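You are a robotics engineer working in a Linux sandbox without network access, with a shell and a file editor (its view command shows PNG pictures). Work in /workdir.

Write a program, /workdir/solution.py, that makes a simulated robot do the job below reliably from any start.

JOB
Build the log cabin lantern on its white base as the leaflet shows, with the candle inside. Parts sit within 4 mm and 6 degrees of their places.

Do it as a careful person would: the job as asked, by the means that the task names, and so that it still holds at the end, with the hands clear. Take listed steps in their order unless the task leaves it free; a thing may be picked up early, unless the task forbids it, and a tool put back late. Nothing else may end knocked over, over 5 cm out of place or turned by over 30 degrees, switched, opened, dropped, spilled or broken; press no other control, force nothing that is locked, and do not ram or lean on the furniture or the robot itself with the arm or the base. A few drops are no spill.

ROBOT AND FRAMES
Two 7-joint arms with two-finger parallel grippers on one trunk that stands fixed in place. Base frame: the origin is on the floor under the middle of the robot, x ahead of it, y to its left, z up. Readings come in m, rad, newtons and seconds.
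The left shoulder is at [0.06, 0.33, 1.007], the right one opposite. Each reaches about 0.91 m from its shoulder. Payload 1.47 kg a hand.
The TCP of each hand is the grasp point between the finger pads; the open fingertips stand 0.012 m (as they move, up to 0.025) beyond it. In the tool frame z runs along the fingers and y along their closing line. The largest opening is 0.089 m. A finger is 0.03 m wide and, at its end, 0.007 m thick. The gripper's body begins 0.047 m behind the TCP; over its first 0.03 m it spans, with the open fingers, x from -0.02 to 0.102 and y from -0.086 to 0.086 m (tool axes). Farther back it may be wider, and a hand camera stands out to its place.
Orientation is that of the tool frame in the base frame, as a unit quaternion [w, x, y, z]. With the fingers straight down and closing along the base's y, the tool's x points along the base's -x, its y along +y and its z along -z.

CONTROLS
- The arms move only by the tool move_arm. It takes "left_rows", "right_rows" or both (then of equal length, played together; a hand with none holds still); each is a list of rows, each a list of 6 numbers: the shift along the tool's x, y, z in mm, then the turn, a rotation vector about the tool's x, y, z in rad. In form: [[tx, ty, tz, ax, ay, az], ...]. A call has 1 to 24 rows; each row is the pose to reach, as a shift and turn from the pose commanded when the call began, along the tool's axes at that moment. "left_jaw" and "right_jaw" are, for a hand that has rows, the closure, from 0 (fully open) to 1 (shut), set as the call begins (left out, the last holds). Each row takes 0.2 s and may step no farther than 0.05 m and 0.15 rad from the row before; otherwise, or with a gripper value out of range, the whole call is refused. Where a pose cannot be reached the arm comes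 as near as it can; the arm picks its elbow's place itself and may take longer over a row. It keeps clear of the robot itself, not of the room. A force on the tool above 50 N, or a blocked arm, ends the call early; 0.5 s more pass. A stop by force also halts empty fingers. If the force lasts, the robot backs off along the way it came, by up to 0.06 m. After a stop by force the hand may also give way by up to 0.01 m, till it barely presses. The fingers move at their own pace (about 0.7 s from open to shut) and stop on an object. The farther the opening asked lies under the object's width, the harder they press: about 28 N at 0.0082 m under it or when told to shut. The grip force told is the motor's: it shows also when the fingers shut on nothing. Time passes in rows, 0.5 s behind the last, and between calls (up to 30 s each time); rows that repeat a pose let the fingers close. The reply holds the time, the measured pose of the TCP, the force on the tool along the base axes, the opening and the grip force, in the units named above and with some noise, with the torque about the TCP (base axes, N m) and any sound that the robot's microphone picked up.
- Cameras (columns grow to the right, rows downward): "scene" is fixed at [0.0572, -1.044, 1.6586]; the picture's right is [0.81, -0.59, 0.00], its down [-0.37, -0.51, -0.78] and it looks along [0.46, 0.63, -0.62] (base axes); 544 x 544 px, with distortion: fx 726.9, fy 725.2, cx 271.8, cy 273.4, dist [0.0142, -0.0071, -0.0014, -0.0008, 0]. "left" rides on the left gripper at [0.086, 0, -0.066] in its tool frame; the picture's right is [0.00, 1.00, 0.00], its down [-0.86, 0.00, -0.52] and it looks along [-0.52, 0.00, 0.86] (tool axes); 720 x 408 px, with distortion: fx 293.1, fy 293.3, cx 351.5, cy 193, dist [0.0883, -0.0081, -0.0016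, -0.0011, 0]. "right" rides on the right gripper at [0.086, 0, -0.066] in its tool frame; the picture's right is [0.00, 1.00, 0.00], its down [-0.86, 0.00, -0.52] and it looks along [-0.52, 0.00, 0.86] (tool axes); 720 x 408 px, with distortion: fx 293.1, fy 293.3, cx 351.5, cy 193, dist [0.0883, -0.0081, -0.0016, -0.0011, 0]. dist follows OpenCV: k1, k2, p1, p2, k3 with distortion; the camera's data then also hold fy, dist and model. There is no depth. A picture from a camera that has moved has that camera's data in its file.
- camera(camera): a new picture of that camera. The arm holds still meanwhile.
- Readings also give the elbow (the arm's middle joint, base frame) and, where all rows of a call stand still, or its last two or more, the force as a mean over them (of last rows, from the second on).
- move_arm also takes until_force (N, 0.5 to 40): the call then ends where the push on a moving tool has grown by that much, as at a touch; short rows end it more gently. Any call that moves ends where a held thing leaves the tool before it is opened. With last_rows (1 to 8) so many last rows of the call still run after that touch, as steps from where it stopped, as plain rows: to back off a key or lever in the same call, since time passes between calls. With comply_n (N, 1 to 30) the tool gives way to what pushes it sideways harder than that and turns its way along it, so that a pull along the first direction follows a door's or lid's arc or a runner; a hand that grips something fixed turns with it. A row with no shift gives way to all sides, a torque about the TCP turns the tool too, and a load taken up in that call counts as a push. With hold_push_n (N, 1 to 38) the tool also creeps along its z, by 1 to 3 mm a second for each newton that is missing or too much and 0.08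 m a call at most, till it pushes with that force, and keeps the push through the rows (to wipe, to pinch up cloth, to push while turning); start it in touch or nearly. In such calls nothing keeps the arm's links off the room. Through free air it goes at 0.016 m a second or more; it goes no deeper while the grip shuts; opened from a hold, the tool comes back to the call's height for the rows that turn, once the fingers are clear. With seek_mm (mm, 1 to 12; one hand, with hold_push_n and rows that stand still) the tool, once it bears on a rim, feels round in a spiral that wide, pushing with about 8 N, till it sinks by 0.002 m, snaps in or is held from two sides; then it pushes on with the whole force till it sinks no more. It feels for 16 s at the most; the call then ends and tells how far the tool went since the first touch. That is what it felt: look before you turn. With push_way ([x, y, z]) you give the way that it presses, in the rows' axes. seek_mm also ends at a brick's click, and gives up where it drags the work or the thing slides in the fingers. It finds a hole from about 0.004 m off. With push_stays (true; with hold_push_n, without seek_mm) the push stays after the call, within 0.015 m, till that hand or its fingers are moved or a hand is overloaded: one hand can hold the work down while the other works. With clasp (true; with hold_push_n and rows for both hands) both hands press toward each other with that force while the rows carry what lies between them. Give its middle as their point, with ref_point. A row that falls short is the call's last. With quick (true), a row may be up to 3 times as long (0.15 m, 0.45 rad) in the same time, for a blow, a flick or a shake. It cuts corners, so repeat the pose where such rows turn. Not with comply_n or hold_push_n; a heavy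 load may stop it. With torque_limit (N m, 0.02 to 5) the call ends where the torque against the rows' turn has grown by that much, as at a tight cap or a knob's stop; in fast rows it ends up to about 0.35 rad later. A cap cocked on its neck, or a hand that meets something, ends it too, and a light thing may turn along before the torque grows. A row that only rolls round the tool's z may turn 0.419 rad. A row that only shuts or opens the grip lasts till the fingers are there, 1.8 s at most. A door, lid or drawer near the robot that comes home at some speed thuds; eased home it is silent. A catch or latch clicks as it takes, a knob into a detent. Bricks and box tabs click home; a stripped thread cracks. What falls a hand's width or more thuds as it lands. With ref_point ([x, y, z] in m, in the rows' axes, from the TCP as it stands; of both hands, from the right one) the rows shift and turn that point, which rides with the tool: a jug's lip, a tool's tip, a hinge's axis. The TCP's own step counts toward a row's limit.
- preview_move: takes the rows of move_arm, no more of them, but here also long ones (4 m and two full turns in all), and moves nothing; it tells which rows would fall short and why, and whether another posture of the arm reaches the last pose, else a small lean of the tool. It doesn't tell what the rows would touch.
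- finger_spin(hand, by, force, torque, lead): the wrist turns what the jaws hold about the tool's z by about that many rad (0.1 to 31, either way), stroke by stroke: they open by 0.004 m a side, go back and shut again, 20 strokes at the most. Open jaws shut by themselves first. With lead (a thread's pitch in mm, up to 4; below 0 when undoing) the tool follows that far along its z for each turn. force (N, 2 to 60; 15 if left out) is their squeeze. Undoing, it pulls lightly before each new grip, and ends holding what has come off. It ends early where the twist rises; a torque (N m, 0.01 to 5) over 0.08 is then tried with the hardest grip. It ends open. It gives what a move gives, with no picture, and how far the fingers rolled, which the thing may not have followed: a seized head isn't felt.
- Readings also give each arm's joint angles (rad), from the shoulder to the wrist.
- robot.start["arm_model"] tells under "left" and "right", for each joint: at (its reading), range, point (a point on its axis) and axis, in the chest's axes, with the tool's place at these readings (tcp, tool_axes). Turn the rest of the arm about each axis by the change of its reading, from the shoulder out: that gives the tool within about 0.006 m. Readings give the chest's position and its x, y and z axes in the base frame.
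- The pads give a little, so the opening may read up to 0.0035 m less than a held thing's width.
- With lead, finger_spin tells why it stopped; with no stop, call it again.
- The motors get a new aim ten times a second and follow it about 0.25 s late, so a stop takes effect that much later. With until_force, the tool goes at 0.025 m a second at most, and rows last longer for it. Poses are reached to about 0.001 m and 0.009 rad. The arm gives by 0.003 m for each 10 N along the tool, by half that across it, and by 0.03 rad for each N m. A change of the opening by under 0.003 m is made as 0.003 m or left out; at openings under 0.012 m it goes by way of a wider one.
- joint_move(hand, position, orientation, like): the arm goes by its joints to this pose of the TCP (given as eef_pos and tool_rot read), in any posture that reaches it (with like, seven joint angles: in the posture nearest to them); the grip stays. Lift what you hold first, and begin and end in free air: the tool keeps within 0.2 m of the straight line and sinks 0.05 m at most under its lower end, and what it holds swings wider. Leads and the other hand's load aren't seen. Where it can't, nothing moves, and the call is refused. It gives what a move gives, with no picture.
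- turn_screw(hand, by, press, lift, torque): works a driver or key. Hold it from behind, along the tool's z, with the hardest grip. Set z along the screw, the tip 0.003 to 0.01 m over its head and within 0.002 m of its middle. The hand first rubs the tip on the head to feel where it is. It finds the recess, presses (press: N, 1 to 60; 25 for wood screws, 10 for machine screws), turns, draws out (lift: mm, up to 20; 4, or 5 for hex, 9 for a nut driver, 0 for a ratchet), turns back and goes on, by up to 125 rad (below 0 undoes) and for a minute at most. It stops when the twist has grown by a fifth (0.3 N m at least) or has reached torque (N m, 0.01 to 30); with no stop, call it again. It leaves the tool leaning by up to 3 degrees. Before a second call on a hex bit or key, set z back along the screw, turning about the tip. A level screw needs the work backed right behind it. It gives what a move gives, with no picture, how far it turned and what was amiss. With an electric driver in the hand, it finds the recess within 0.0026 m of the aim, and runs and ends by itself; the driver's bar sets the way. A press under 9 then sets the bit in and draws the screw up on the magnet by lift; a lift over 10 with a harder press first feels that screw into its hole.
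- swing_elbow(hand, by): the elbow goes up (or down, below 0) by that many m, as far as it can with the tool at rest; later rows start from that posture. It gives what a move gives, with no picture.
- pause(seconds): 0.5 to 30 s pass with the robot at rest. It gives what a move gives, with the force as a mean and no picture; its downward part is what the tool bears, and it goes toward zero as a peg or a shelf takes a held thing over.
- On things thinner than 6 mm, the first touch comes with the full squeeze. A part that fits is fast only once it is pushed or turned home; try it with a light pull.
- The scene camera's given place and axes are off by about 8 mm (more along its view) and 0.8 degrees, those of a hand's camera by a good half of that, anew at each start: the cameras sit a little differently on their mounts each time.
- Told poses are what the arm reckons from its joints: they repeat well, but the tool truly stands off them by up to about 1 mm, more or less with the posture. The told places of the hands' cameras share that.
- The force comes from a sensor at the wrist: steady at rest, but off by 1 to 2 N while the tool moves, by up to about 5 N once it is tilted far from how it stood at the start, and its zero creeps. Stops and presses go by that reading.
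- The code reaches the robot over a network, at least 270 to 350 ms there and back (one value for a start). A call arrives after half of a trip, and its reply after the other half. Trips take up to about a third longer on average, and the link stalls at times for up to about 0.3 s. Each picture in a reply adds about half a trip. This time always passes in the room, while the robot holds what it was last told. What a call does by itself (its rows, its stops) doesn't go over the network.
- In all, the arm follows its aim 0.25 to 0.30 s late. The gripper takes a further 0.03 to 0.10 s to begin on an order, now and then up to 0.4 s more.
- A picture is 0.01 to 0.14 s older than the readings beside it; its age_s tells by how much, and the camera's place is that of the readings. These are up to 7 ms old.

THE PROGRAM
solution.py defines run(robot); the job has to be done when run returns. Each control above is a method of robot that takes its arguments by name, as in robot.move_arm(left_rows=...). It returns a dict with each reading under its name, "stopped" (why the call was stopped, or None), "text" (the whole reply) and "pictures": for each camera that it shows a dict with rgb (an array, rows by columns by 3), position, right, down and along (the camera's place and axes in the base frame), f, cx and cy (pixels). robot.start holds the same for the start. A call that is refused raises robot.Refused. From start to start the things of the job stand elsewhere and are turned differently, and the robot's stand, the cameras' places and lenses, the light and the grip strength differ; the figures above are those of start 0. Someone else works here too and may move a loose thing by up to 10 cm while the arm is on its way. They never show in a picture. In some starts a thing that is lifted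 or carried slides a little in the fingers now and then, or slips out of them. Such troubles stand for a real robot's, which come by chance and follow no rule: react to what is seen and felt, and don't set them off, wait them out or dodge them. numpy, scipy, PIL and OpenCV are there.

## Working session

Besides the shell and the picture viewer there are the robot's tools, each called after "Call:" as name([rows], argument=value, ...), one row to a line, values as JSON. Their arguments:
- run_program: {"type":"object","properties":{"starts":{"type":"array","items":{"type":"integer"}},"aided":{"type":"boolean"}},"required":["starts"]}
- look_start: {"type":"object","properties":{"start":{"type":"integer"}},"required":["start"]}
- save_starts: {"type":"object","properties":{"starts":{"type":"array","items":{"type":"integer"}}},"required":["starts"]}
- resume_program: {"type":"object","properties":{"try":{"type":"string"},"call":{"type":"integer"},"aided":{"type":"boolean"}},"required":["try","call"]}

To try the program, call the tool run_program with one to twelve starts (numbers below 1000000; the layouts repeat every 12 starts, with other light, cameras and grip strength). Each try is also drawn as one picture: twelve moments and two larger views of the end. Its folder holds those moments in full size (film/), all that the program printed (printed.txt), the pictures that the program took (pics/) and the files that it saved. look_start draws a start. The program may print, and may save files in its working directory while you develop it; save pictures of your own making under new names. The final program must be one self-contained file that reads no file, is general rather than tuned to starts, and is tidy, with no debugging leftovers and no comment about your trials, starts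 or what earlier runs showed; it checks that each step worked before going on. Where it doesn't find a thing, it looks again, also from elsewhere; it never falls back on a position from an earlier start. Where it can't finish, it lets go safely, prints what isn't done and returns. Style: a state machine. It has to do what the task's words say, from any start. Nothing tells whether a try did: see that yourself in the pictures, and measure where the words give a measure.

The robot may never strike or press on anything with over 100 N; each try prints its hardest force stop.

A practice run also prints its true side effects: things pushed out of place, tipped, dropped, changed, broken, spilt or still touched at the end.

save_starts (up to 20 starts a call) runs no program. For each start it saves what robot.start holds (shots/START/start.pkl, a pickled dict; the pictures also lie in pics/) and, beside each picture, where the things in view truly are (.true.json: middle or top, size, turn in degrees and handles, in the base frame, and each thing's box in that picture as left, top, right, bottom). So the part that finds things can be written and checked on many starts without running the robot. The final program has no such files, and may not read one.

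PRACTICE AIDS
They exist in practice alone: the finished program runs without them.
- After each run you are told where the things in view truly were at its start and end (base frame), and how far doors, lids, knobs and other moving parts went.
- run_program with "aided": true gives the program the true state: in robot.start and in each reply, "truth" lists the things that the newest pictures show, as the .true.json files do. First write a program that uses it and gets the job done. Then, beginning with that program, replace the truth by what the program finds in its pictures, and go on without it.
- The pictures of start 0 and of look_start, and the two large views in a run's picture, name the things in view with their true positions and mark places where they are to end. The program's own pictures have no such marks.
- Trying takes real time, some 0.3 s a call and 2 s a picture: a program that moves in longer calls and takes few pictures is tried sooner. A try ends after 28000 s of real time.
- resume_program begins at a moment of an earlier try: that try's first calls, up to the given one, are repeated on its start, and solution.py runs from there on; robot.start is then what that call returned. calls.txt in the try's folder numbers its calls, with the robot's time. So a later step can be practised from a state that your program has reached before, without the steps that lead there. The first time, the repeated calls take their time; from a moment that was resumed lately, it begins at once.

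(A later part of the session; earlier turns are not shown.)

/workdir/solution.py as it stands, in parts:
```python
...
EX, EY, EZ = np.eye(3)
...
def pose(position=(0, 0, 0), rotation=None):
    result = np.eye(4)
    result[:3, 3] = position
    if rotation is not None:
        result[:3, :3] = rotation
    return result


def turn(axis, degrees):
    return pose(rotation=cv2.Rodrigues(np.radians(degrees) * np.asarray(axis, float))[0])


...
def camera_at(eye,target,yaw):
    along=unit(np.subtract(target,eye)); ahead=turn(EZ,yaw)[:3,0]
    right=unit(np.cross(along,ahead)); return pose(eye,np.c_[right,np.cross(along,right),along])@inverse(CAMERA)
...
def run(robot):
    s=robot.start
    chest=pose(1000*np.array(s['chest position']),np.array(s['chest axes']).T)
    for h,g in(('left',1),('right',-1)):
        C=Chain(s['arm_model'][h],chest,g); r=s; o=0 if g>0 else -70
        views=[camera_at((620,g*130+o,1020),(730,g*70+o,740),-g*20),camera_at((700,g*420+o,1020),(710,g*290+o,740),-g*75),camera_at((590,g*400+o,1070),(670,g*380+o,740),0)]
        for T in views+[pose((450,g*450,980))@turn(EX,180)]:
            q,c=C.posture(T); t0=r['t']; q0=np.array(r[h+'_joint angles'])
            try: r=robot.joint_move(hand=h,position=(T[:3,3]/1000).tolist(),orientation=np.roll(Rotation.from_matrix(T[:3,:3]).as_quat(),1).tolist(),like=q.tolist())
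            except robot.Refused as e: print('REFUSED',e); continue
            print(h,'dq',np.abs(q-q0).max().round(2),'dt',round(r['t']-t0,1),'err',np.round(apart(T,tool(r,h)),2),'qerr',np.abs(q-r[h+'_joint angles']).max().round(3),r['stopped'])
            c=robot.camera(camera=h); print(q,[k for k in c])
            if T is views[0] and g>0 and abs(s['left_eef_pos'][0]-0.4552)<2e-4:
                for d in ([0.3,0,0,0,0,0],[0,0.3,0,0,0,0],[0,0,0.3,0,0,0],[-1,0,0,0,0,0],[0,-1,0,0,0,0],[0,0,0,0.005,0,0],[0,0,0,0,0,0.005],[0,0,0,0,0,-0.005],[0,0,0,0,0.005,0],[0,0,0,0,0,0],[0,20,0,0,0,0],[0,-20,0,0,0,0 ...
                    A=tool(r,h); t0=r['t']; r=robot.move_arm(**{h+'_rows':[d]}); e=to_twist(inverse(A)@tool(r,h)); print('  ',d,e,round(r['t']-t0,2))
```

View /workdir/w/a.png

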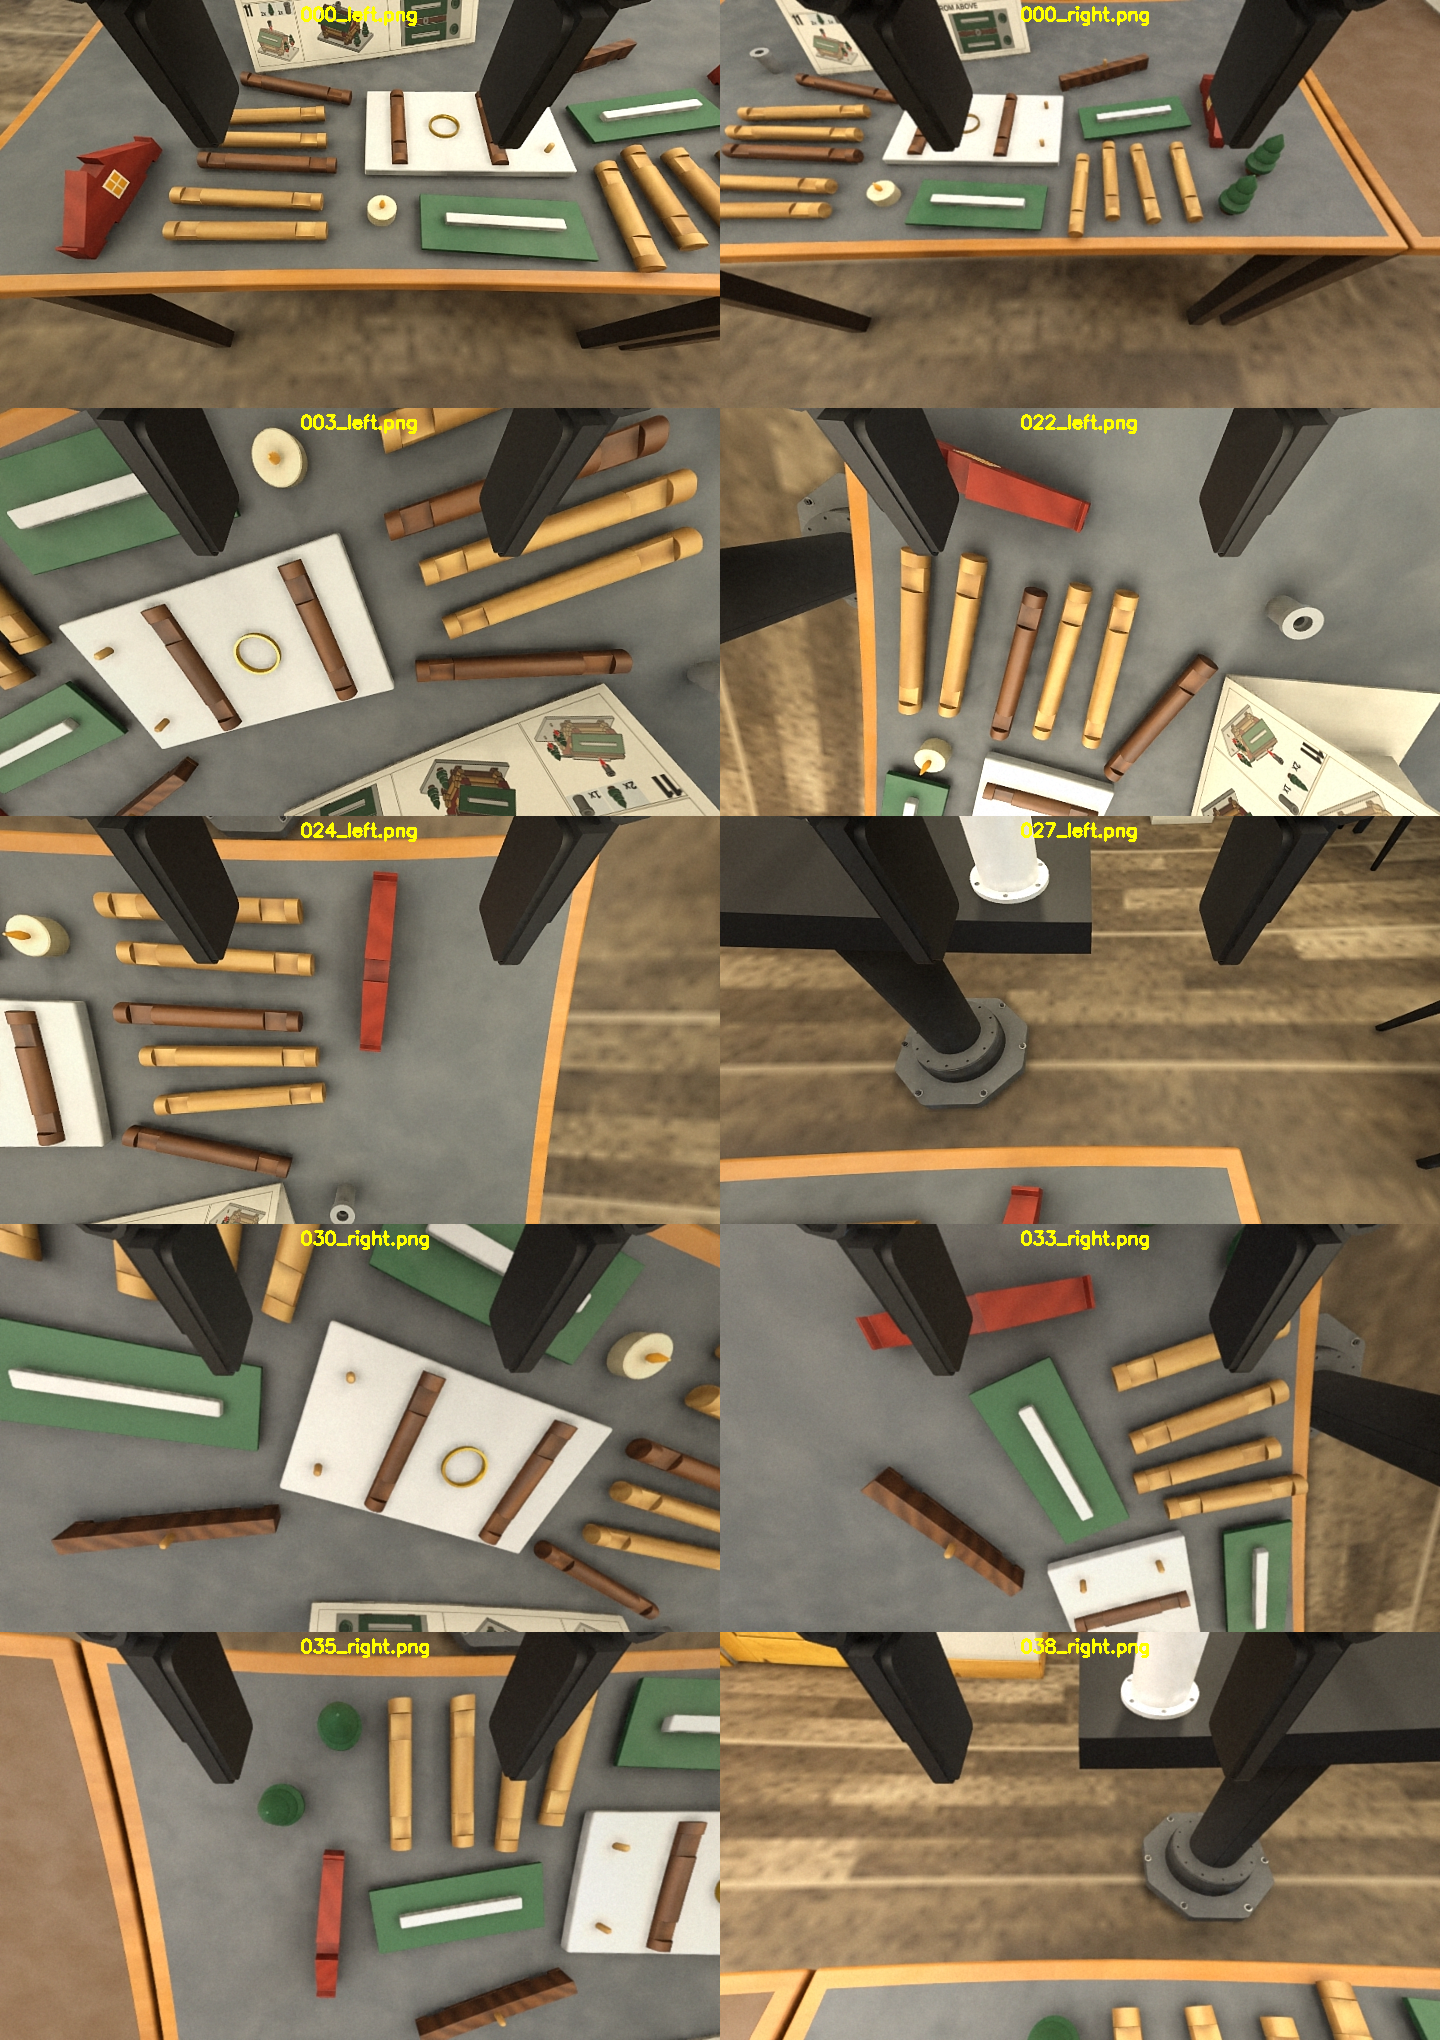

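```bash
cd /workdir; python3 - <<'E'
s=open('solution.py').read()
i=s.index("        views=["); j=s.index("            q,c=C.posture")
s=s[:i]+"""        views=[camera_at((700,g*430+o,1020),(720,g*300+o,740),-g*70),camera_at((660,g*390+o,1060),(750,g*380+o,740),0),camera_at((640,g*130+o,1020),(730,g*80+o,740),-g*20)]
        for T in views+[pose((450,g*450,980))@turn(EX,180)][:g>0]:
"""+s[j:]
i=s.index("            c=robot.camera")
s=s[:i]+"            if T[0,3]!=450: robot.camera(camera=h)\n"
open('solution.py','w').write(s)
E
```

```text
(no output)
```

Call:
run_program(starts=[12,13,14,15,16,17,18,19,20,21,22,23])

```text
start 12: the program ran to its end; ended at 28 s after 13 calls; force stops 0; side effects: none; picture: runs/010_start12/film.png
truly, at the start (base frame, m): cabin base middle [0.71, -0.048, 0.755], turned -88.0 degrees; battery candle middle [0.553, 0.07, 0.758], turned -73.0 degrees; long dark log middle [0.65, 0.216, 0.751], turned -95.0 degrees; long dark log middle [0.792, 0.249, 0.751], turned -91.0 degrees; short log middle [0.579, -0.231, 0.751], turned -1.0 degrees; short log middle [0.583, -0.29, 0.751], turned -2.0 degrees; long pale log middle [0.534, 0.221, 0.751], turned -83.0 degrees; long pale log middle [0.702, 0.228, 0.751], turned -89.0 degrees; short log middle [0.594, -0.353, 0.751], turned 10.0 degrees; short log middle [0.584, -0.41, 0.751], turned -1.0 degrees; long pale log middle [0.589, 0.235, 0.751], turned -90.0 degrees; long pale log middle [0.747, 0.216, 0.751], turned -89.0 degrees; gable middle [0.643, 0.364, 0.773], turned 3.0 degrees; gable middle [0.766, -0.523, 0.773], turned 20.0 degrees; ridge beam middle [0.918, -0.34, 0.76], turned -83.0 degrees; roof board middle [0.542, -0.084, 0.751], turned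 -88.0 degrees
truly, at the end (base frame, m): cabin base middle [0.71, -0.048, 0.755], turned -88.0 degrees; battery candle middle [0.553, 0.07, 0.758], turned -73.0 degrees; long dark log middle [0.65, 0.216, 0.751], turned -95.0 degrees; long dark log middle [0.792, 0.249, 0.751], turned -91.0 degrees; short log middle [0.579, -0.231, 0.751], turned -1.0 degrees; short log middle [0.583, -0.29, 0.751], turned -2.0 degrees; long pale log middle [0.534, 0.221, 0.751], turned -83.0 degrees; long pale log middle [0.702, 0.228, 0.751], turned -89.0 degrees; short log middle [0.594, -0.353, 0.751], turned 10.0 degrees; short log middle [0.584, -0.41, 0.751], turned -1.0 degrees; long pale log middle [0.589, 0.235, 0.751], turned -90.0 degrees; long pale log middle [0.747, 0.216, 0.751], turned -89.0 degrees; gable middle [0.643, 0.364, 0.773], turned 3.0 degrees; gable middle [0.766, -0.523, 0.773], turned 20.0 degrees; ridge beam middle [0.918, -0.34, 0.76], turned -83.0 degrees; roof board middle [0.542, -0.084, 0.751], turned -88.0 degrees
left dq 1.63 dt 3.6 err [0.96 0.19] qerr 0.007 None
left dq 2.83 dt 6.3 err [0.2  0.15] qerr 0.04 None
left dq 0.58 dt 3.0 err [1.81 0.24] qerr 0.006 None
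left dq 1.63 dt 4.2 err [0.71 0.2 ] qerr 0.052 None
right dq 2.16 dt 20.8 err [0.3  0.27] qerr 0.009 None
right dq 2.6 dt 4.5 err [0.81 0.29] qerr 0.053 None
right dq 0.49 dt 2.2 err [0.66 0.09] qerr 0.004 None

start 13: the program ran to its end; ended at 26 s after 13 calls; force stops 0; side effects: none; picture: runs/010_start13/film.png
truly, at the start (base frame, m): cabin base middle [0.712, -0.046, 0.755], turned -88.0 degrees; battery candle middle [0.528, 0.075, 0.758], turned -75.0 degrees; long dark log middle [0.637, 0.249, 0.751], turned -86.0 degrees; long dark log middle [0.81, 0.249, 0.751], turned -88.0 degrees; short log middle [0.592, -0.239, 0.751], turned -6.0 degrees; short log middle [0.579, -0.299, 0.751], turned 5.0 degrees; long pale log middle [0.539, 0.228, 0.751], turned -97.0 degrees; long pale log middle [0.697, 0.219, 0.751], turned -86.0 degrees; short log middle [0.589, -0.354, 0.751], turned 1.0 degrees; short log middle [0.595, -0.401, 0.751], turned -4.0 degrees; long pale log middle [0.589, 0.235, 0.751], turned -90.0 degrees; long pale log middle [0.75, 0.236, 0.751], turned -94.0 degrees; gable middle [0.642, 0.386, 0.773], turned 0.0 degrees; gable middle [0.803, -0.509, 0.773], turned -20.0 degrees; ridge beam middle [0.886, -0.344, 0.76], turned -106.0 degrees; roof board middle [0.548, -0.078, 0.751], turned -93.0 degrees
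truly, at the end (base frame, m): cabin base middle [0.712, -0.046, 0.755], turned -88.0 degrees; battery candle middle [0.528, 0.075, 0.758], turned -75.0 degrees; long dark log middle [0.637, 0.249, 0.751], turned -86.0 degrees; long dark log middle [0.81, 0.249, 0.751], turned -88.0 degrees; short log middle [0.592, -0.239, 0.751], turned -6.0 degrees; short log middle [0.579, -0.299, 0.751], turned 5.0 degrees; long pale log middle [0.539, 0.228, 0.751], turned -97.0 degrees; long pale log middle [0.697, 0.219, 0.751], turned -86.0 degrees; short log middle [0.589, -0.354, 0.751], turned 1.0 degrees; short log middle [0.595, -0.401, 0.751], turned -4.0 degrees; long pale log middle [0.589, 0.235, 0.751], turned -90.0 degrees; long pale log middle [0.75, 0.236, 0.751], turned -94.0 degrees; gable middle [0.642, 0.386, 0.773], turned 0.0 degrees; gable middle [0.803, -0.509, 0.773], turned -20.0 degrees; ridge beam middle [0.886, -0.344, 0.76], turned -106.0 degrees; roof board middle [0.548, -0.078, 0.751], turned -93.0 degrees
left dq 1.59 dt 2.8 err [0.29 0.17] qerr 0.005 None
left dq 2.83 dt 5.5 err [0.31 0.32] qerr 0.036 None
left dq 0.58 dt 2.9 err [1.75 0.13] qerr 0.007 None
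left dq 1.63 dt 4.0 err [0.62 0.2 ] qerr 0.047 None
right dq 2.28 dt 18.8 err [0.67 0.24] qerr 0.007 None
right dq 2.58 dt 4.3 err [0.75 0.23] qerr 0.049 None
right dq 0.48 dt 2.0 err [1.12 0.46] qerr 0.012 None

start 14: the program ran to its end; ended at 26 s after 13 calls; force stops 0; side effects: none; picture: runs/010_start14/film.png
truly, at the start (base frame, m): cabin base middle [0.726, -0.054, 0.755], turned -89.0 degrees; battery candle middle [0.583, 0.059, 0.758], turned -90.0 degrees; long dark log middle [0.639, 0.21, 0.751], turned -96.0 degrees; long dark log middle [0.807, 0.208, 0.751], turned -89.0 degrees; short log middle [0.582, -0.236, 0.751], turned 4.0 degrees; short log middle [0.58, -0.308, 0.751], turned -1.0 degrees; long pale log middle [0.522, 0.245, 0.751], turned -83.0 degrees; long pale log middle [0.709, 0.222, 0.751], turned -91.0 degrees; short log middle [0.6, -0.35, 0.751], turned 0.0 degrees; short log middle [0.593, -0.419, 0.751], turned 1.0 degrees; long pale log middle [0.586, 0.249, 0.751], turned -88.0 degrees; long pale log middle [0.755, 0.249, 0.751], turned -90.0 degrees; gable middle [0.629, 0.396, 0.773], turned -17.0 degrees; gable middle [0.746, -0.498, 0.773], turned -1.0 degrees; ridge beam middle [0.845, -0.36, 0.76], turned -112.0 degrees; roof board middle [0.553, -0.085, 0.751], turned -90.0 degrees
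truly, at the end (base frame, m): cabin base middle [0.726, -0.054, 0.755], turned -89.0 degrees; battery candle middle [0.583, 0.059, 0.758], turned -90.0 degrees; long dark log middle [0.639, 0.21, 0.751], turned -96.0 degrees; long dark log middle [0.807, 0.208, 0.751], turned -89.0 degrees; short log middle [0.582, -0.236, 0.751], turned 4.0 degrees; short log middle [0.58, -0.308, 0.751], turned -1.0 degrees; long pale log middle [0.522, 0.245, 0.751], turned -83.0 degrees; long pale log middle [0.709, 0.222, 0.751], turned -91.0 degrees; short log middle [0.6, -0.35, 0.751], turned 0.0 degrees; short log middle [0.593, -0.419, 0.751], turned 1.0 degrees; long pale log middle [0.586, 0.249, 0.751], turned -88.0 degrees; long pale log middle [0.755, 0.249, 0.751], turned -90.0 degrees; gable middle [0.629, 0.396, 0.773], turned -17.0 degrees; gable middle [0.746, -0.498, 0.773], turned -1.0 degrees; ridge beam middle [0.845, -0.36, 0.76], turned -112.0 degrees; roof board middle [0.553, -0.085, 0.751], turned -90.0 degrees
left dq 1.6 dt 2.7 err [0.51 0.3 ] qerr 0.006 None
left dq 2.83 dt 5.5 err [0.52 0.3 ] qerr 0.051 None
left dq 0.58 dt 2.5 err [0.29 0.24] qerr 0.009 None
left dq 1.63 dt 3.4 err [0.88 0.34] qerr 0.047 None
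right dq 1.8 dt 17.3 err [0.63 0.34] qerr 0.004 None
right dq 2.59 dt 4.6 err [0.43 0.34] qerr 0.05 None
right dq 0.5 dt 2.9 err [2.02 0.18] qerr 0.005 None

start 15: the program ran to its end; ended at 27 s after 13 calls; force stops 0; side effects: none; picture: runs/010_start15/film.png
truly, at the start (base frame, m): cabin base middle [0.712, -0.029, 0.755], turned -92.0 degrees; battery candle middle [0.564, 0.051, 0.758], turned -84.0 degrees; long dark log middle [0.643, 0.235, 0.751], turned -90.0 degrees; long dark log middle [0.807, 0.247, 0.751], turned -95.0 degrees; short log middle [0.6, -0.24, 0.751], turned 0.0 degrees; short log middle [0.591, -0.295, 0.751], turned -11.0 degrees; long pale log middle [0.547, 0.216, 0.751], turned -92.0 degrees; long pale log middle [0.7, 0.232, 0.751], turned -83.0 degrees; short log middle [0.582, -0.359, 0.751], turned -5.0 degrees; short log middle [0.597, -0.413, 0.751], turned -4.0 degrees; long pale log middle [0.589, 0.235, 0.751], turned -90.0 degrees; long pale log middle [0.751, 0.235, 0.751], turned -90.0 degrees; gable middle [0.585, 0.39, 0.773], turned 16.0 degrees; gable middle [0.858, -0.496, 0.773], turned -16.0 degrees; ridge beam middle [0.881, -0.338, 0.76], turned -81.0 degrees; roof board middle [0.556, -0.101, 0.751], turned -92.0 degrees
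truly, at the end (base frame, m): cabin base middle [0.712, -0.029, 0.755], turned -92.0 degrees; battery candle middle [0.564, 0.051, 0.758], turned -84.0 degrees; long dark log middle [0.643, 0.235, 0.751], turned -90.0 degrees; long dark log middle [0.807, 0.247, 0.751], turned -95.0 degrees; short log middle [0.6, -0.24, 0.751], turned 0.0 degrees; short log middle [0.591, -0.295, 0.751], turned -11.0 degrees; long pale log middle [0.547, 0.216, 0.751], turned -92.0 degrees; long pale log middle [0.7, 0.232, 0.751], turned -83.0 degrees; short log middle [0.582, -0.359, 0.751], turned -5.0 degrees; short log middle [0.597, -0.413, 0.751], turned -4.0 degrees; long pale log middle [0.589, 0.235, 0.751], turned -90.0 degrees; long pale log middle [0.751, 0.235, 0.751], turned -90.0 degrees; gable middle [0.585, 0.39, 0.773], turned 16.0 degrees; gable middle [0.858, -0.496, 0.773], turned -16.0 degrees; ridge beam middle [0.881, -0.338, 0.76], turned -81.0 degrees; roof board middle [0.556, -0.101, 0.751], turned -92.0 degrees
left dq 1.66 dt 3.6 err [0.67 0.05] qerr 0.004 None
left dq 2.83 dt 6.5 err [0.43 0.33] qerr 0.04 None
left dq 0.58 dt 2.3 err [0.62 0.48] qerr 0.007 None
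left dq 1.62 dt 3.5 err [0.41 0.26] qerr 0.046 None
right dq 2.16 dt 19.5 err [0.32 0.05] qerr 0.005 None
right dq 2.59 dt 4.6 err [0.31 0.34] qerr 0.047 None
right dq 0.5 dt 2.4 err [0.86 0.35] qerr 0.012 None

start 16: the program ran to its end; ended at 26 s after 13 calls; force stops 0; side effects: none; picture: runs/010_start16/film.png
truly, at the start (base frame, m): cabin base middle [0.717, -0.036, 0.755], turned -91.0 degrees; battery candle middle [0.53, 0.078, 0.758], turned -102.0 degrees; long dark log middle [0.653, 0.235, 0.751], turned -87.0 degrees; long dark log middle [0.822, 0.265, 0.751], turned -82.0 degrees; short log middle [0.601, -0.228, 0.751], turned 9.0 degrees; short log middle [0.575, -0.28, 0.751], turned 1.0 degrees; long pale log middle [0.546, 0.215, 0.751], turned -92.0 degrees; long pale log middle [0.706, 0.234, 0.751], turned -90.0 degrees; short log middle [0.6, -0.338, 0.751], turned 12.0 degrees; short log middle [0.596, -0.405, 0.751], turned -3.0 degrees; long pale log middle [0.597, 0.237, 0.751], turned -95.0 degrees; long pale log middle [0.751, 0.235, 0.751], turned -90.0 degrees; gable middle [0.606, 0.37, 0.773], turned -4.0 degrees; gable middle [0.843, -0.51, 0.773], turned -11.0 degrees; ridge beam middle [0.916, -0.255, 0.76], turned -109.0 degrees; roof board middle [0.551, -0.084, 0.751], turned -90.0 degrees
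truly, at the end (base frame, m): cabin base middle [0.717, -0.036, 0.755], turned -91.0 degrees; battery candle middle [0.53, 0.078, 0.758], turned -102.0 degrees; long dark log middle [0.653, 0.235, 0.751], turned -87.0 degrees; long dark log middle [0.822, 0.265, 0.751], turned -82.0 degrees; short log middle [0.601, -0.228, 0.751], turned 9.0 degrees; short log middle [0.575, -0.28, 0.751], turned 1.0 degrees; long pale log middle [0.546, 0.215, 0.751], turned -92.0 degrees; long pale log middle [0.706, 0.234, 0.751], turned -90.0 degrees; short log middle [0.6, -0.338, 0.751], turned 12.0 degrees; short log middle [0.596, -0.405, 0.751], turned -3.0 degrees; long pale log middle [0.597, 0.237, 0.751], turned -95.0 degrees; long pale log middle [0.751, 0.235, 0.751], turned -90.0 degrees; gable middle [0.606, 0.37, 0.773], turned -4.0 degrees; gable middle [0.843, -0.51, 0.773], turned -11.0 degrees; ridge beam middle [0.916, -0.255, 0.76], turned -109.0 degrees; roof board middle [0.551, -0.084, 0.751], turned -90.0 degrees
left dq 1.63 dt 2.9 err [0.62 0.31] qerr 0.009 None
left dq 2.83 dt 5.5 err [0.45 0.27] qerr 0.044 None
left dq 0.58 dt 3.0 err [1.55 0.1 ] qerr 0.004 None
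left dq 1.63 dt 4.3 err [0.42 0.32] qerr 0.046 None
right dq 2.22 dt 19.2 err [0.61 0.21] qerr 0.008 None
right dq 2.59 dt 4.4 err [0.33 0.21] qerr 0.055 None
right dq 0.51 dt 2.2 err [1.13 0.17] qerr 0.009 None

start 17: the program ran to its end; ended at 24 s after 13 calls; force stops 0; side effects: none; picture: runs/010_start17/film.png
truly, at the start (base frame, m): cabin base middle [0.716, -0.031, 0.755], turned -87.0 degrees; battery candle middle [0.586, 0.087, 0.758], turned -88.0 degrees; long dark log middle [0.646, 0.253, 0.751], turned -85.0 degrees; long dark log middle [0.816, 0.274, 0.751], turned -92.0 degrees; short log middle [0.6, -0.24, 0.751], turned 0.0 degrees; short log middle [0.575, -0.302, 0.751], turned 2.0 degrees; long pale log middle [0.532, 0.245, 0.751], turned -101.0 degrees; long pale log middle [0.697, 0.235, 0.751], turned -90.0 degrees; short log middle [0.606, -0.36, 0.751], turned -4.0 degrees; short log middle [0.606, -0.407, 0.751], turned -3.0 degrees; long pale log middle [0.593, 0.24, 0.751], turned -87.0 degrees; long pale log middle [0.745, 0.239, 0.751], turned -90.0 degrees; gable middle [0.603, 0.399, 0.773], turned -14.0 degrees; gable middle [0.763, -0.511, 0.773], turned -18.0 degrees; ridge beam middle [0.918, -0.303, 0.76], turned -56.0 degrees; roof board middle [0.559, -0.103, 0.751], turned -84.0 degrees
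truly, at the end (base frame, m): cabin base middle [0.716, -0.031, 0.755], turned -87.0 degrees; battery candle middle [0.586, 0.087, 0.758], turned -88.0 degrees; long dark log middle [0.646, 0.253, 0.751], turned -85.0 degrees; long dark log middle [0.816, 0.274, 0.751], turned -92.0 degrees; short log middle [0.6, -0.24, 0.751], turned 0.0 degrees; short log middle [0.575, -0.302, 0.751], turned 2.0 degrees; long pale log middle [0.697, 0.235, 0.751], turned -90.0 degrees; short log middle [0.606, -0.36, 0.751], turned -4.0 degrees; short log middle [0.606, -0.407, 0.751], turned -3.0 degrees; long pale log middle [0.593, 0.24, 0.751], turned -87.0 degrees; long pale log middle [0.745, 0.239, 0.751], turned -90.0 degrees; gable middle [0.603, 0.399, 0.773], turned -14.0 degrees; gable middle [0.763, -0.511, 0.773], turned -18.0 degrees; ridge beam middle [0.918, -0.303, 0.76], turned -56.0 degrees; roof board middle [0.559, -0.103, 0.751], turned -84.0 degrees; roof board middle [0.749, -0.31, 0.751], turned -84.0 degrees
left dq 1.63 dt 2.7 err [0.52 0.3 ] qerr 0.006 None
left dq 2.82 dt 5.5 err [0.14 0.23] qerr 0.05 None
left dq 0.58 dt 2.1 err [0.45 0.22] qerr 0.007 None
left dq 1.63 dt 3.3 err [0.1  0.28] qerr 0.049 None
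right dq 2.22 dt 17.1 err [0.36 0.34] qerr 0.005 None
right dq 2.59 dt 4.3 err [0.2  0.36] qerr 0.049 None
right dq 0.48 dt 2.1 err [1.45 0.29] qerr 0.012 None

start 18: the program ran to its end; ended at 26 s after 13 calls; force stops 0; side effects: none; picture: runs/010_start18/film.png
truly, at the start (base frame, m): cabin base middle [0.738, -0.025, 0.755], turned -87.0 degrees; battery candle middle [0.581, 0.064, 0.758], turned -101.0 degrees; long dark log middle [0.64, 0.238, 0.751], turned -93.0 degrees; long dark log middle [0.815, 0.259, 0.751], turned -96.0 degrees; short log middle [0.6, -0.238, 0.751], turned 4.0 degrees; short log middle [0.609, -0.29, 0.751], turned 7.0 degrees; long pale log middle [0.513, 0.171, 0.751], turned -93.0 degrees; long pale log middle [0.707, 0.24, 0.751], turned -87.0 degrees; short log middle [0.612, -0.347, 0.751], turned -3.0 degrees; short log middle [0.61, -0.415, 0.751], turned 1.0 degrees; long pale log middle [0.584, 0.244, 0.751], turned -92.0 degrees; long pale log middle [0.754, 0.253, 0.751], turned -91.0 degrees; gable middle [0.631, 0.388, 0.773], turned -15.0 degrees; gable middle [0.737, -0.481, 0.773], turned 9.0 degrees; ridge beam middle [0.829, -0.323, 0.76], turned -93.0 degrees; roof board middle [0.555, -0.1, 0.751], turned -89.0 degrees
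truly, at the end (base frame, m): cabin base middle [0.738, -0.025, 0.755], turned -87.0 degrees; battery candle middle [0.581, 0.064, 0.758], turned -101.0 degrees; long dark log middle [0.64, 0.238, 0.751], turned -93.0 degrees; long dark log middle [0.815, 0.259, 0.751], turned -96.0 degrees; short log middle [0.6, -0.238, 0.751], turned 4.0 degrees; short log middle [0.609, -0.29, 0.751], turned 7.0 degrees; long pale log middle [0.513, 0.171, 0.751], turned -93.0 degrees; long pale log middle [0.707, 0.24, 0.751], turned -87.0 degrees; short log middle [0.612, -0.347, 0.751], turned -3.0 degrees; short log middle [0.61, -0.415, 0.751], turned 1.0 degrees; long pale log middle [0.584, 0.244, 0.751], turned -92.0 degrees; long pale log middle [0.754, 0.253, 0.751], turned -91.0 degrees; gable middle [0.631, 0.388, 0.773], turned -15.0 degrees; gable middle [0.737, -0.481, 0.773], turned 9.0 degrees; ridge beam middle [0.829, -0.323, 0.76], turned -93.0 degrees; roof board middle [0.555, -0.1, 0.751], turned -89.0 degrees
left dq 1.85 dt 3.1 err [0.69 0.23] qerr 0.005 None
left dq 2.82 dt 5.6 err [0.83 0.3 ] qerr 0.045 None
left dq 0.58 dt 2.1 err [0.72 0.29] qerr 0.005 None
left dq 1.62 dt 3.5 err [1.04 0.2 ] qerr 0.051 None
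right dq 2.21 dt 17.8 err [0.45 0.05] qerr 0.005 None
right dq 2.57 dt 4.9 err [0.38 0.16] qerr 0.049 None
right dq 0.46 dt 3.0 err [1.43 0.19] qerr 0.008 None

start 19: the program ran to its end; ended at 25 s after 13 calls; force stops 0; side effects: none; picture: runs/010_start19/film.png
truly, at the start (base frame, m): cabin base middle [0.721, -0.065, 0.755], turned -91.0 degrees; battery candle middle [0.575, 0.059, 0.758], turned -71.0 degrees; long dark log middle [0.654, 0.218, 0.751], turned -92.0 degrees; long dark log middle [0.819, 0.198, 0.751], turned -104.0 degrees; short log middle [0.572, -0.244, 0.751], turned -4.0 degrees; short log middle [0.6, -0.295, 0.751], turned 0.0 degrees; long pale log middle [0.545, 0.224, 0.751], turned -90.0 degrees; long pale log middle [0.698, 0.235, 0.751], turned -90.0 degrees; short log middle [0.594, -0.35, 0.751], turned 5.0 degrees; short log middle [0.596, -0.416, 0.751], turned 2.0 degrees; long pale log middle [0.593, 0.234, 0.751], turned -93.0 degrees; long pale log middle [0.75, 0.241, 0.751], turned -85.0 degrees; gable middle [0.601, 0.397, 0.773], turned -5.0 degrees; gable middle [0.759, -0.495, 0.773], turned -5.0 degrees; ridge beam middle [0.877, -0.295, 0.76], turned -69.0 degrees; roof board middle [0.553, -0.09, 0.751], turned -94.0 degrees
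truly, at the end (base frame, m): cabin base middle [0.721, -0.065, 0.755], turned -91.0 degrees; battery candle middle [0.575, 0.059, 0.758], turned -71.0 degrees; long dark log middle [0.654, 0.218, 0.751], turned -92.0 degrees; long dark log middle [0.819, 0.198, 0.751], turned -104.0 degrees; short log middle [0.572, -0.244, 0.751], turned -4.0 degrees; short log middle [0.6, -0.295, 0.751], turned 0.0 degrees; long pale log middle [0.545, 0.224, 0.751], turned -90.0 degrees; long pale log middle [0.698, 0.235, 0.751], turned -90.0 degrees; short log middle [0.594, -0.35, 0.751], turned 5.0 degrees; short log middle [0.596, -0.416, 0.751], turned 2.0 degrees; long pale log middle [0.593, 0.234, 0.751], turned -93.0 degrees; long pale log middle [0.75, 0.241, 0.751], turned -85.0 degrees; gable middle [0.601, 0.397, 0.773], turned -5.0 degrees; gable middle [0.759, -0.495, 0.773], turned -5.0 degrees; ridge beam middle [0.877, -0.295, 0.76], turned -69.0 degrees; roof board middle [0.553, -0.09, 0.751], turned -94.0 degrees
left dq 1.37 dt 2.5 err [0.92 0.15] qerr 0.002 None
left dq 2.83 dt 5.4 err [0.33 0.25] qerr 0.043 None
left dq 0.58 dt 2.2 err [1.56 0.13] qerr 0.007 None
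left dq 1.63 dt 3.3 err [0.35 0.23] qerr 0.052 None
right dq 2.23 dt 17.1 err [0.21 0.34] qerr 0.012 None
right dq 2.6 dt 4.4 err [0.66 0.21] qerr 0.049 None
right dq 0.49 dt 2.8 err [1.36 0.19] qerr 0.007 None

start 20: the program ran to its end; ended at 27 s after 13 calls; force stops 0; side effects: none; picture: runs/010_start20/film.png
truly, at the start (base frame, m): cabin base middle [0.721, -0.05, 0.755], turned -92.0 degrees; battery candle middle [0.562, 0.072, 0.758], turned -109.0 degrees; long dark log middle [0.654, 0.257, 0.751], turned -87.0 degrees; long dark log middle [0.863, 0.173, 0.751], turned -87.0 degrees; short log middle [0.594, -0.235, 0.751], turned 1.0 degrees; short log middle [0.61, -0.301, 0.751], turned -7.0 degrees; long pale log middle [0.528, 0.223, 0.751], turned -87.0 degrees; long pale log middle [0.704, 0.243, 0.751], turned -87.0 degrees; short log middle [0.582, -0.358, 0.751], turned -4.0 degrees; short log middle [0.601, -0.411, 0.751], turned -4.0 degrees; long pale log middle [0.604, 0.222, 0.751], turned -94.0 degrees; long pale log middle [0.761, 0.224, 0.751], turned -95.0 degrees; gable middle [0.632, 0.396, 0.773], turned -6.0 degrees; gable middle [0.764, -0.498, 0.773], turned -18.0 degrees; ridge beam middle [0.879, -0.287, 0.76], turned -66.0 degrees; roof board middle [0.549, -0.074, 0.751], turned -96.0 degrees
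truly, at the end (base frame, m): cabin base middle [0.721, -0.05, 0.755], turned -92.0 degrees; battery candle middle [0.562, 0.072, 0.758], turned -109.0 degrees; long dark log middle [0.654, 0.257, 0.751], turned -87.0 degrees; long dark log middle [0.863, 0.173, 0.751], turned -87.0 degrees; short log middle [0.594, -0.235, 0.751], turned 1.0 degrees; short log middle [0.61, -0.301, 0.751], turned -7.0 degrees; long pale log middle [0.528, 0.223, 0.751], turned -87.0 degrees; long pale log middle [0.704, 0.243, 0.751], turned -87.0 degrees; short log middle [0.582, -0.358, 0.751], turned -4.0 degrees; short log middle [0.601, -0.411, 0.751], turned -4.0 degrees; long pale log middle [0.604, 0.222, 0.751], turned -94.0 degrees; long pale log middle [0.761, 0.224, 0.751], turned -95.0 degrees; gable middle [0.632, 0.396, 0.773], turned -6.0 degrees; gable middle [0.764, -0.498, 0.773], turned -18.0 degrees; ridge beam middle [0.879, -0.287, 0.76], turned -66.0 degrees; roof board middle [0.549, -0.074, 0.751], turned -96.0 degrees
left dq 1.6 dt 2.7 err [0.68 0.18] qerr 0.008 None
left dq 2.83 dt 5.6 err [0.2  0.26] qerr 0.041 None
left dq 0.58 dt 3.2 err [1.67 0.28] qerr 0.009 None
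left dq 1.63 dt 4.3 err [0.64 0.36] qerr 0.046 None
right dq 2.26 dt 19.6 err [0.76 0.13] qerr 0.007 None
right dq 2.6 dt 4.6 err [0.59 0.29] qerr 0.046 None
right dq 0.48 dt 2.3 err [1.25 0.24] qerr 0.011 None

start 21: the program ran to its end; ended at 28 s after 13 calls; force stops 0; side effects: none; picture: runs/010_start21/film.png
truly, at the start (base frame, m): cabin base middle [0.716, -0.046, 0.755], turned -91.0 degrees; battery candle middle [0.527, 0.092, 0.758], turned -77.0 degrees; long dark log middle [0.645, 0.229, 0.751], turned -93.0 degrees; long dark log middle [0.897, 0.221, 0.751], turned -85.0 degrees; short log middle [0.617, -0.24, 0.751], turned 4.0 degrees; short log middle [0.59, -0.301, 0.751], turned -2.0 degrees; long pale log middle [0.519, 0.258, 0.751], turned -96.0 degrees; long pale log middle [0.697, 0.235, 0.751], turned -90.0 degrees; short log middle [0.59, -0.352, 0.751], turned -4.0 degrees; short log middle [0.611, -0.406, 0.751], turned 2.0 degrees; long pale log middle [0.586, 0.256, 0.751], turned -85.0 degrees; long pale log middle [0.792, 0.222, 0.751], turned -72.0 degrees; gable middle [0.596, 0.418, 0.773], turned 22.0 degrees; gable middle [0.788, -0.499, 0.773], turned -26.0 degrees; ridge beam middle [0.86, -0.291, 0.76], turned -90.0 degrees; roof board middle [0.57, -0.054, 0.751], turned -89.0 degrees
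truly, at the end (base frame, m): cabin base middle [0.716, -0.046, 0.755], turned -91.0 degrees; battery candle middle [0.527, 0.092, 0.758], turned -77.0 degrees; long dark log middle [0.645, 0.229, 0.751], turned -93.0 degrees; long dark log middle [0.897, 0.221, 0.751], turned -85.0 degrees; short log middle [0.617, -0.24, 0.751], turned 4.0 degrees; short log middle [0.59, -0.301, 0.751], turned -2.0 degrees; long pale log middle [0.519, 0.258, 0.751], turned -96.0 degrees; long pale log middle [0.697, 0.235, 0.751], turned -90.0 degrees; short log middle [0.59, -0.352, 0.751], turned -4.0 degrees; short log middle [0.611, -0.406, 0.751], turned 2.0 degrees; long pale log middle [0.586, 0.256, 0.751], turned -85.0 degrees; long pale log middle [0.792, 0.222, 0.751], turned -72.0 degrees; gable middle [0.596, 0.418, 0.773], turned 22.0 degrees; gable middle [0.788, -0.499, 0.773], turned -26.0 degrees; ridge beam middle [0.86, -0.291, 0.76], turned -90.0 degrees; roof board middle [0.57, -0.054, 0.751], turned -89.0 degrees
left dq 1.59 dt 3.0 err [0.37 0.2 ] qerr 0.006 None
left dq 2.83 dt 5.6 err [0.78 0.3 ] qerr 0.035 None
left dq 0.58 dt 2.4 err [0.37 0.19] qerr 0.011 None
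left dq 1.63 dt 3.5 err [0.3  0.34] qerr 0.045 None
right dq 4.64 dt 20.7 err [0.69 0.31] qerr 0.021 None
right dq 2.58 dt 4.5 err [0.34 0.29] qerr 0.051 None
right dq 0.49 dt 2.3 err [0.71 0.27] qerr 0.006 None

start 22: the program ran to its end; ended at 27 s after 13 calls; force stops 0; side effects: none; picture: runs/010_start22/film.png
truly, at the start (base frame, m): cabin base middle [0.707, -0.03, 0.755], turned -90.0 degrees; battery candle middle [0.521, 0.09, 0.758], turned -88.0 degrees; long dark log middle [0.657, 0.231, 0.751], turned -89.0 degrees; long dark log middle [0.803, 0.232, 0.751], turned -84.0 degrees; short log middle [0.606, -0.229, 0.751], turned -8.0 degrees; short log middle [0.59, -0.286, 0.751], turned -5.0 degrees; long pale log middle [0.538, 0.226, 0.751], turned -96.0 degrees; long pale log middle [0.697, 0.235, 0.751], turned -90.0 degrees; short log middle [0.602, -0.364, 0.751], turned -2.0 degrees; short log middle [0.603, -0.412, 0.751], turned -2.0 degrees; long pale log middle [0.59, 0.238, 0.751], turned -89.0 degrees; long pale log middle [0.751, 0.235, 0.751], turned -90.0 degrees; gable middle [0.598, 0.402, 0.773], turned -23.0 degrees; gable middle [0.749, -0.511, 0.773], turned 11.0 degrees; ridge beam middle [0.877, -0.289, 0.76], turned -67.0 degrees; roof board middle [0.557, -0.082, 0.751], turned -91.0 degrees
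truly, at the end (base frame, m): cabin base middle [0.707, -0.03, 0.755], turned -90.0 degrees; battery candle middle [0.521, 0.09, 0.758], turned -88.0 degrees; long dark log middle [0.657, 0.231, 0.751], turned -89.0 degrees; long dark log middle [0.803, 0.232, 0.751], turned -84.0 degrees; short log middle [0.606, -0.229, 0.751], turned -8.0 degrees; short log middle [0.59, -0.286, 0.751], turned -5.0 degrees; long pale log middle [0.538, 0.226, 0.751], turned -96.0 degrees; long pale log middle [0.697, 0.235, 0.751], turned -90.0 degrees; short log middle [0.602, -0.364, 0.751], turned -2.0 degrees; short log middle [0.603, -0.412, 0.751], turned -2.0 degrees; long pale log middle [0.59, 0.238, 0.751], turned -89.0 degrees; long pale log middle [0.751, 0.235, 0.751], turned -90.0 degrees; gable middle [0.598, 0.402, 0.773], turned -23.0 degrees; gable middle [0.749, -0.511, 0.773], turned 11.0 degrees; ridge beam middle [0.877, -0.289, 0.76], turned -67.0 degrees; roof board middle [0.557, -0.082, 0.751], turned -91.0 degrees
left dq 1.68 dt 2.8 err [0.69 0.14] qerr 0.008 None
left dq 2.83 dt 5.7 err [0.5 0.1] qerr 0.038 None
left dq 0.58 dt 3.1 err [0.52 0.24] qerr 0.01 None
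left dq 1.63 dt 3.4 err [0.68 0.26] qerr 0.045 None
right dq 2.29 dt 18.7 err [0.64 0.17] qerr 0.005 None
right dq 2.57 dt 4.9 err [1.05 0.24] qerr 0.053 None
right dq 0.46 dt 2.3 err [0.35 0.1 ] qerr 0.008 None

start 23: the program ran to its end; ended at 27 s after 13 calls; force stops 0; side effects: none; picture: runs/010_start23/film.png
truly, at the start (base frame, m): cabin base middle [0.712, -0.053, 0.755], turned -89.0 degrees; battery candle middle [0.563, 0.076, 0.758], turned -105.0 degrees; long dark log middle [0.648, 0.263, 0.751], turned -94.0 degrees; long dark log middle [0.828, 0.234, 0.751], turned -75.0 degrees; short log middle [0.6, -0.234, 0.751], turned 1.0 degrees; short log middle [0.586, -0.288, 0.751], turned 10.0 degrees; long pale log middle [0.531, 0.224, 0.751], turned -82.0 degrees; long pale log middle [0.707, 0.24, 0.751], turned -87.0 degrees; short log middle [0.604, -0.348, 0.751], turned 4.0 degrees; short log middle [0.58, -0.398, 0.751], turned 5.0 degrees; long pale log middle [0.6, 0.239, 0.751], turned -90.0 degrees; long pale log middle [0.751, 0.235, 0.751], turned -90.0 degrees; gable middle [0.63, 0.399, 0.773], turned -6.0 degrees; gable middle [0.749, -0.506, 0.773], turned -16.0 degrees; ridge beam middle [0.854, -0.337, 0.76], turned -88.0 degrees; roof board middle [0.544, -0.078, 0.751], turned -88.0 degrees
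truly, at the end (base frame, m): cabin base middle [0.712, -0.053, 0.755], turned -89.0 degrees; battery candle middle [0.563, 0.076, 0.758], turned -105.0 degrees; long dark log middle [0.648, 0.263, 0.751], turned -94.0 degrees; long dark log middle [0.828, 0.234, 0.751], turned -75.0 degrees; short log middle [0.6, -0.234, 0.751], turned 1.0 degrees; short log middle [0.586, -0.288, 0.751], turned 10.0 degrees; long pale log middle [0.531, 0.224, 0.751], turned -82.0 degrees; long pale log middle [0.707, 0.24, 0.751], turned -87.0 degrees; short log middle [0.604, -0.348, 0.751], turned 4.0 degrees; short log middle [0.58, -0.398, 0.751], turned 5.0 degrees; long pale log middle [0.6, 0.239, 0.751], turned -90.0 degrees; long pale log middle [0.751, 0.235, 0.751], turned -90.0 degrees; gable middle [0.63, 0.399, 0.773], turned -6.0 degrees; gable middle [0.749, -0.506, 0.773], turned -16.0 degrees; ridge beam middle [0.854, -0.337, 0.76], turned -88.0 degrees; roof board middle [0.544, -0.078, 0.751], turned -88.0 degrees
left dq 1.66 dt 3.6 err [1.39 0.3 ] qerr 0.01 None
left dq 2.83 dt 6.4 err [0.4  0.32] qerr 0.036 None
left dq 0.58 dt 2.3 err [1.13 0.18] qerr 0.009 None
left dq 1.63 dt 3.5 err [0.22 0.26] qerr 0.044 None
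right dq 2.27 dt 19.4 err [0.59 0.23] qerr 0.006 None
right dq 2.6 dt 4.6 err [0.65 0.3 ] qerr 0.05 None
right dq 0.5 dt 2.3 err [1.32 0.27] qerr 0.01 None
```

```bash
ls /workdir/runs
```

```text
002_start0
003_start7
004_start7
005_start7
006_start7
007_start7
008_start7
009_start7
010_start12
010_start13
010_start14
010_start15
010_start16
010_start17
010_start18
010_start19
010_start20
010_start21
010_start22
010_start23
```

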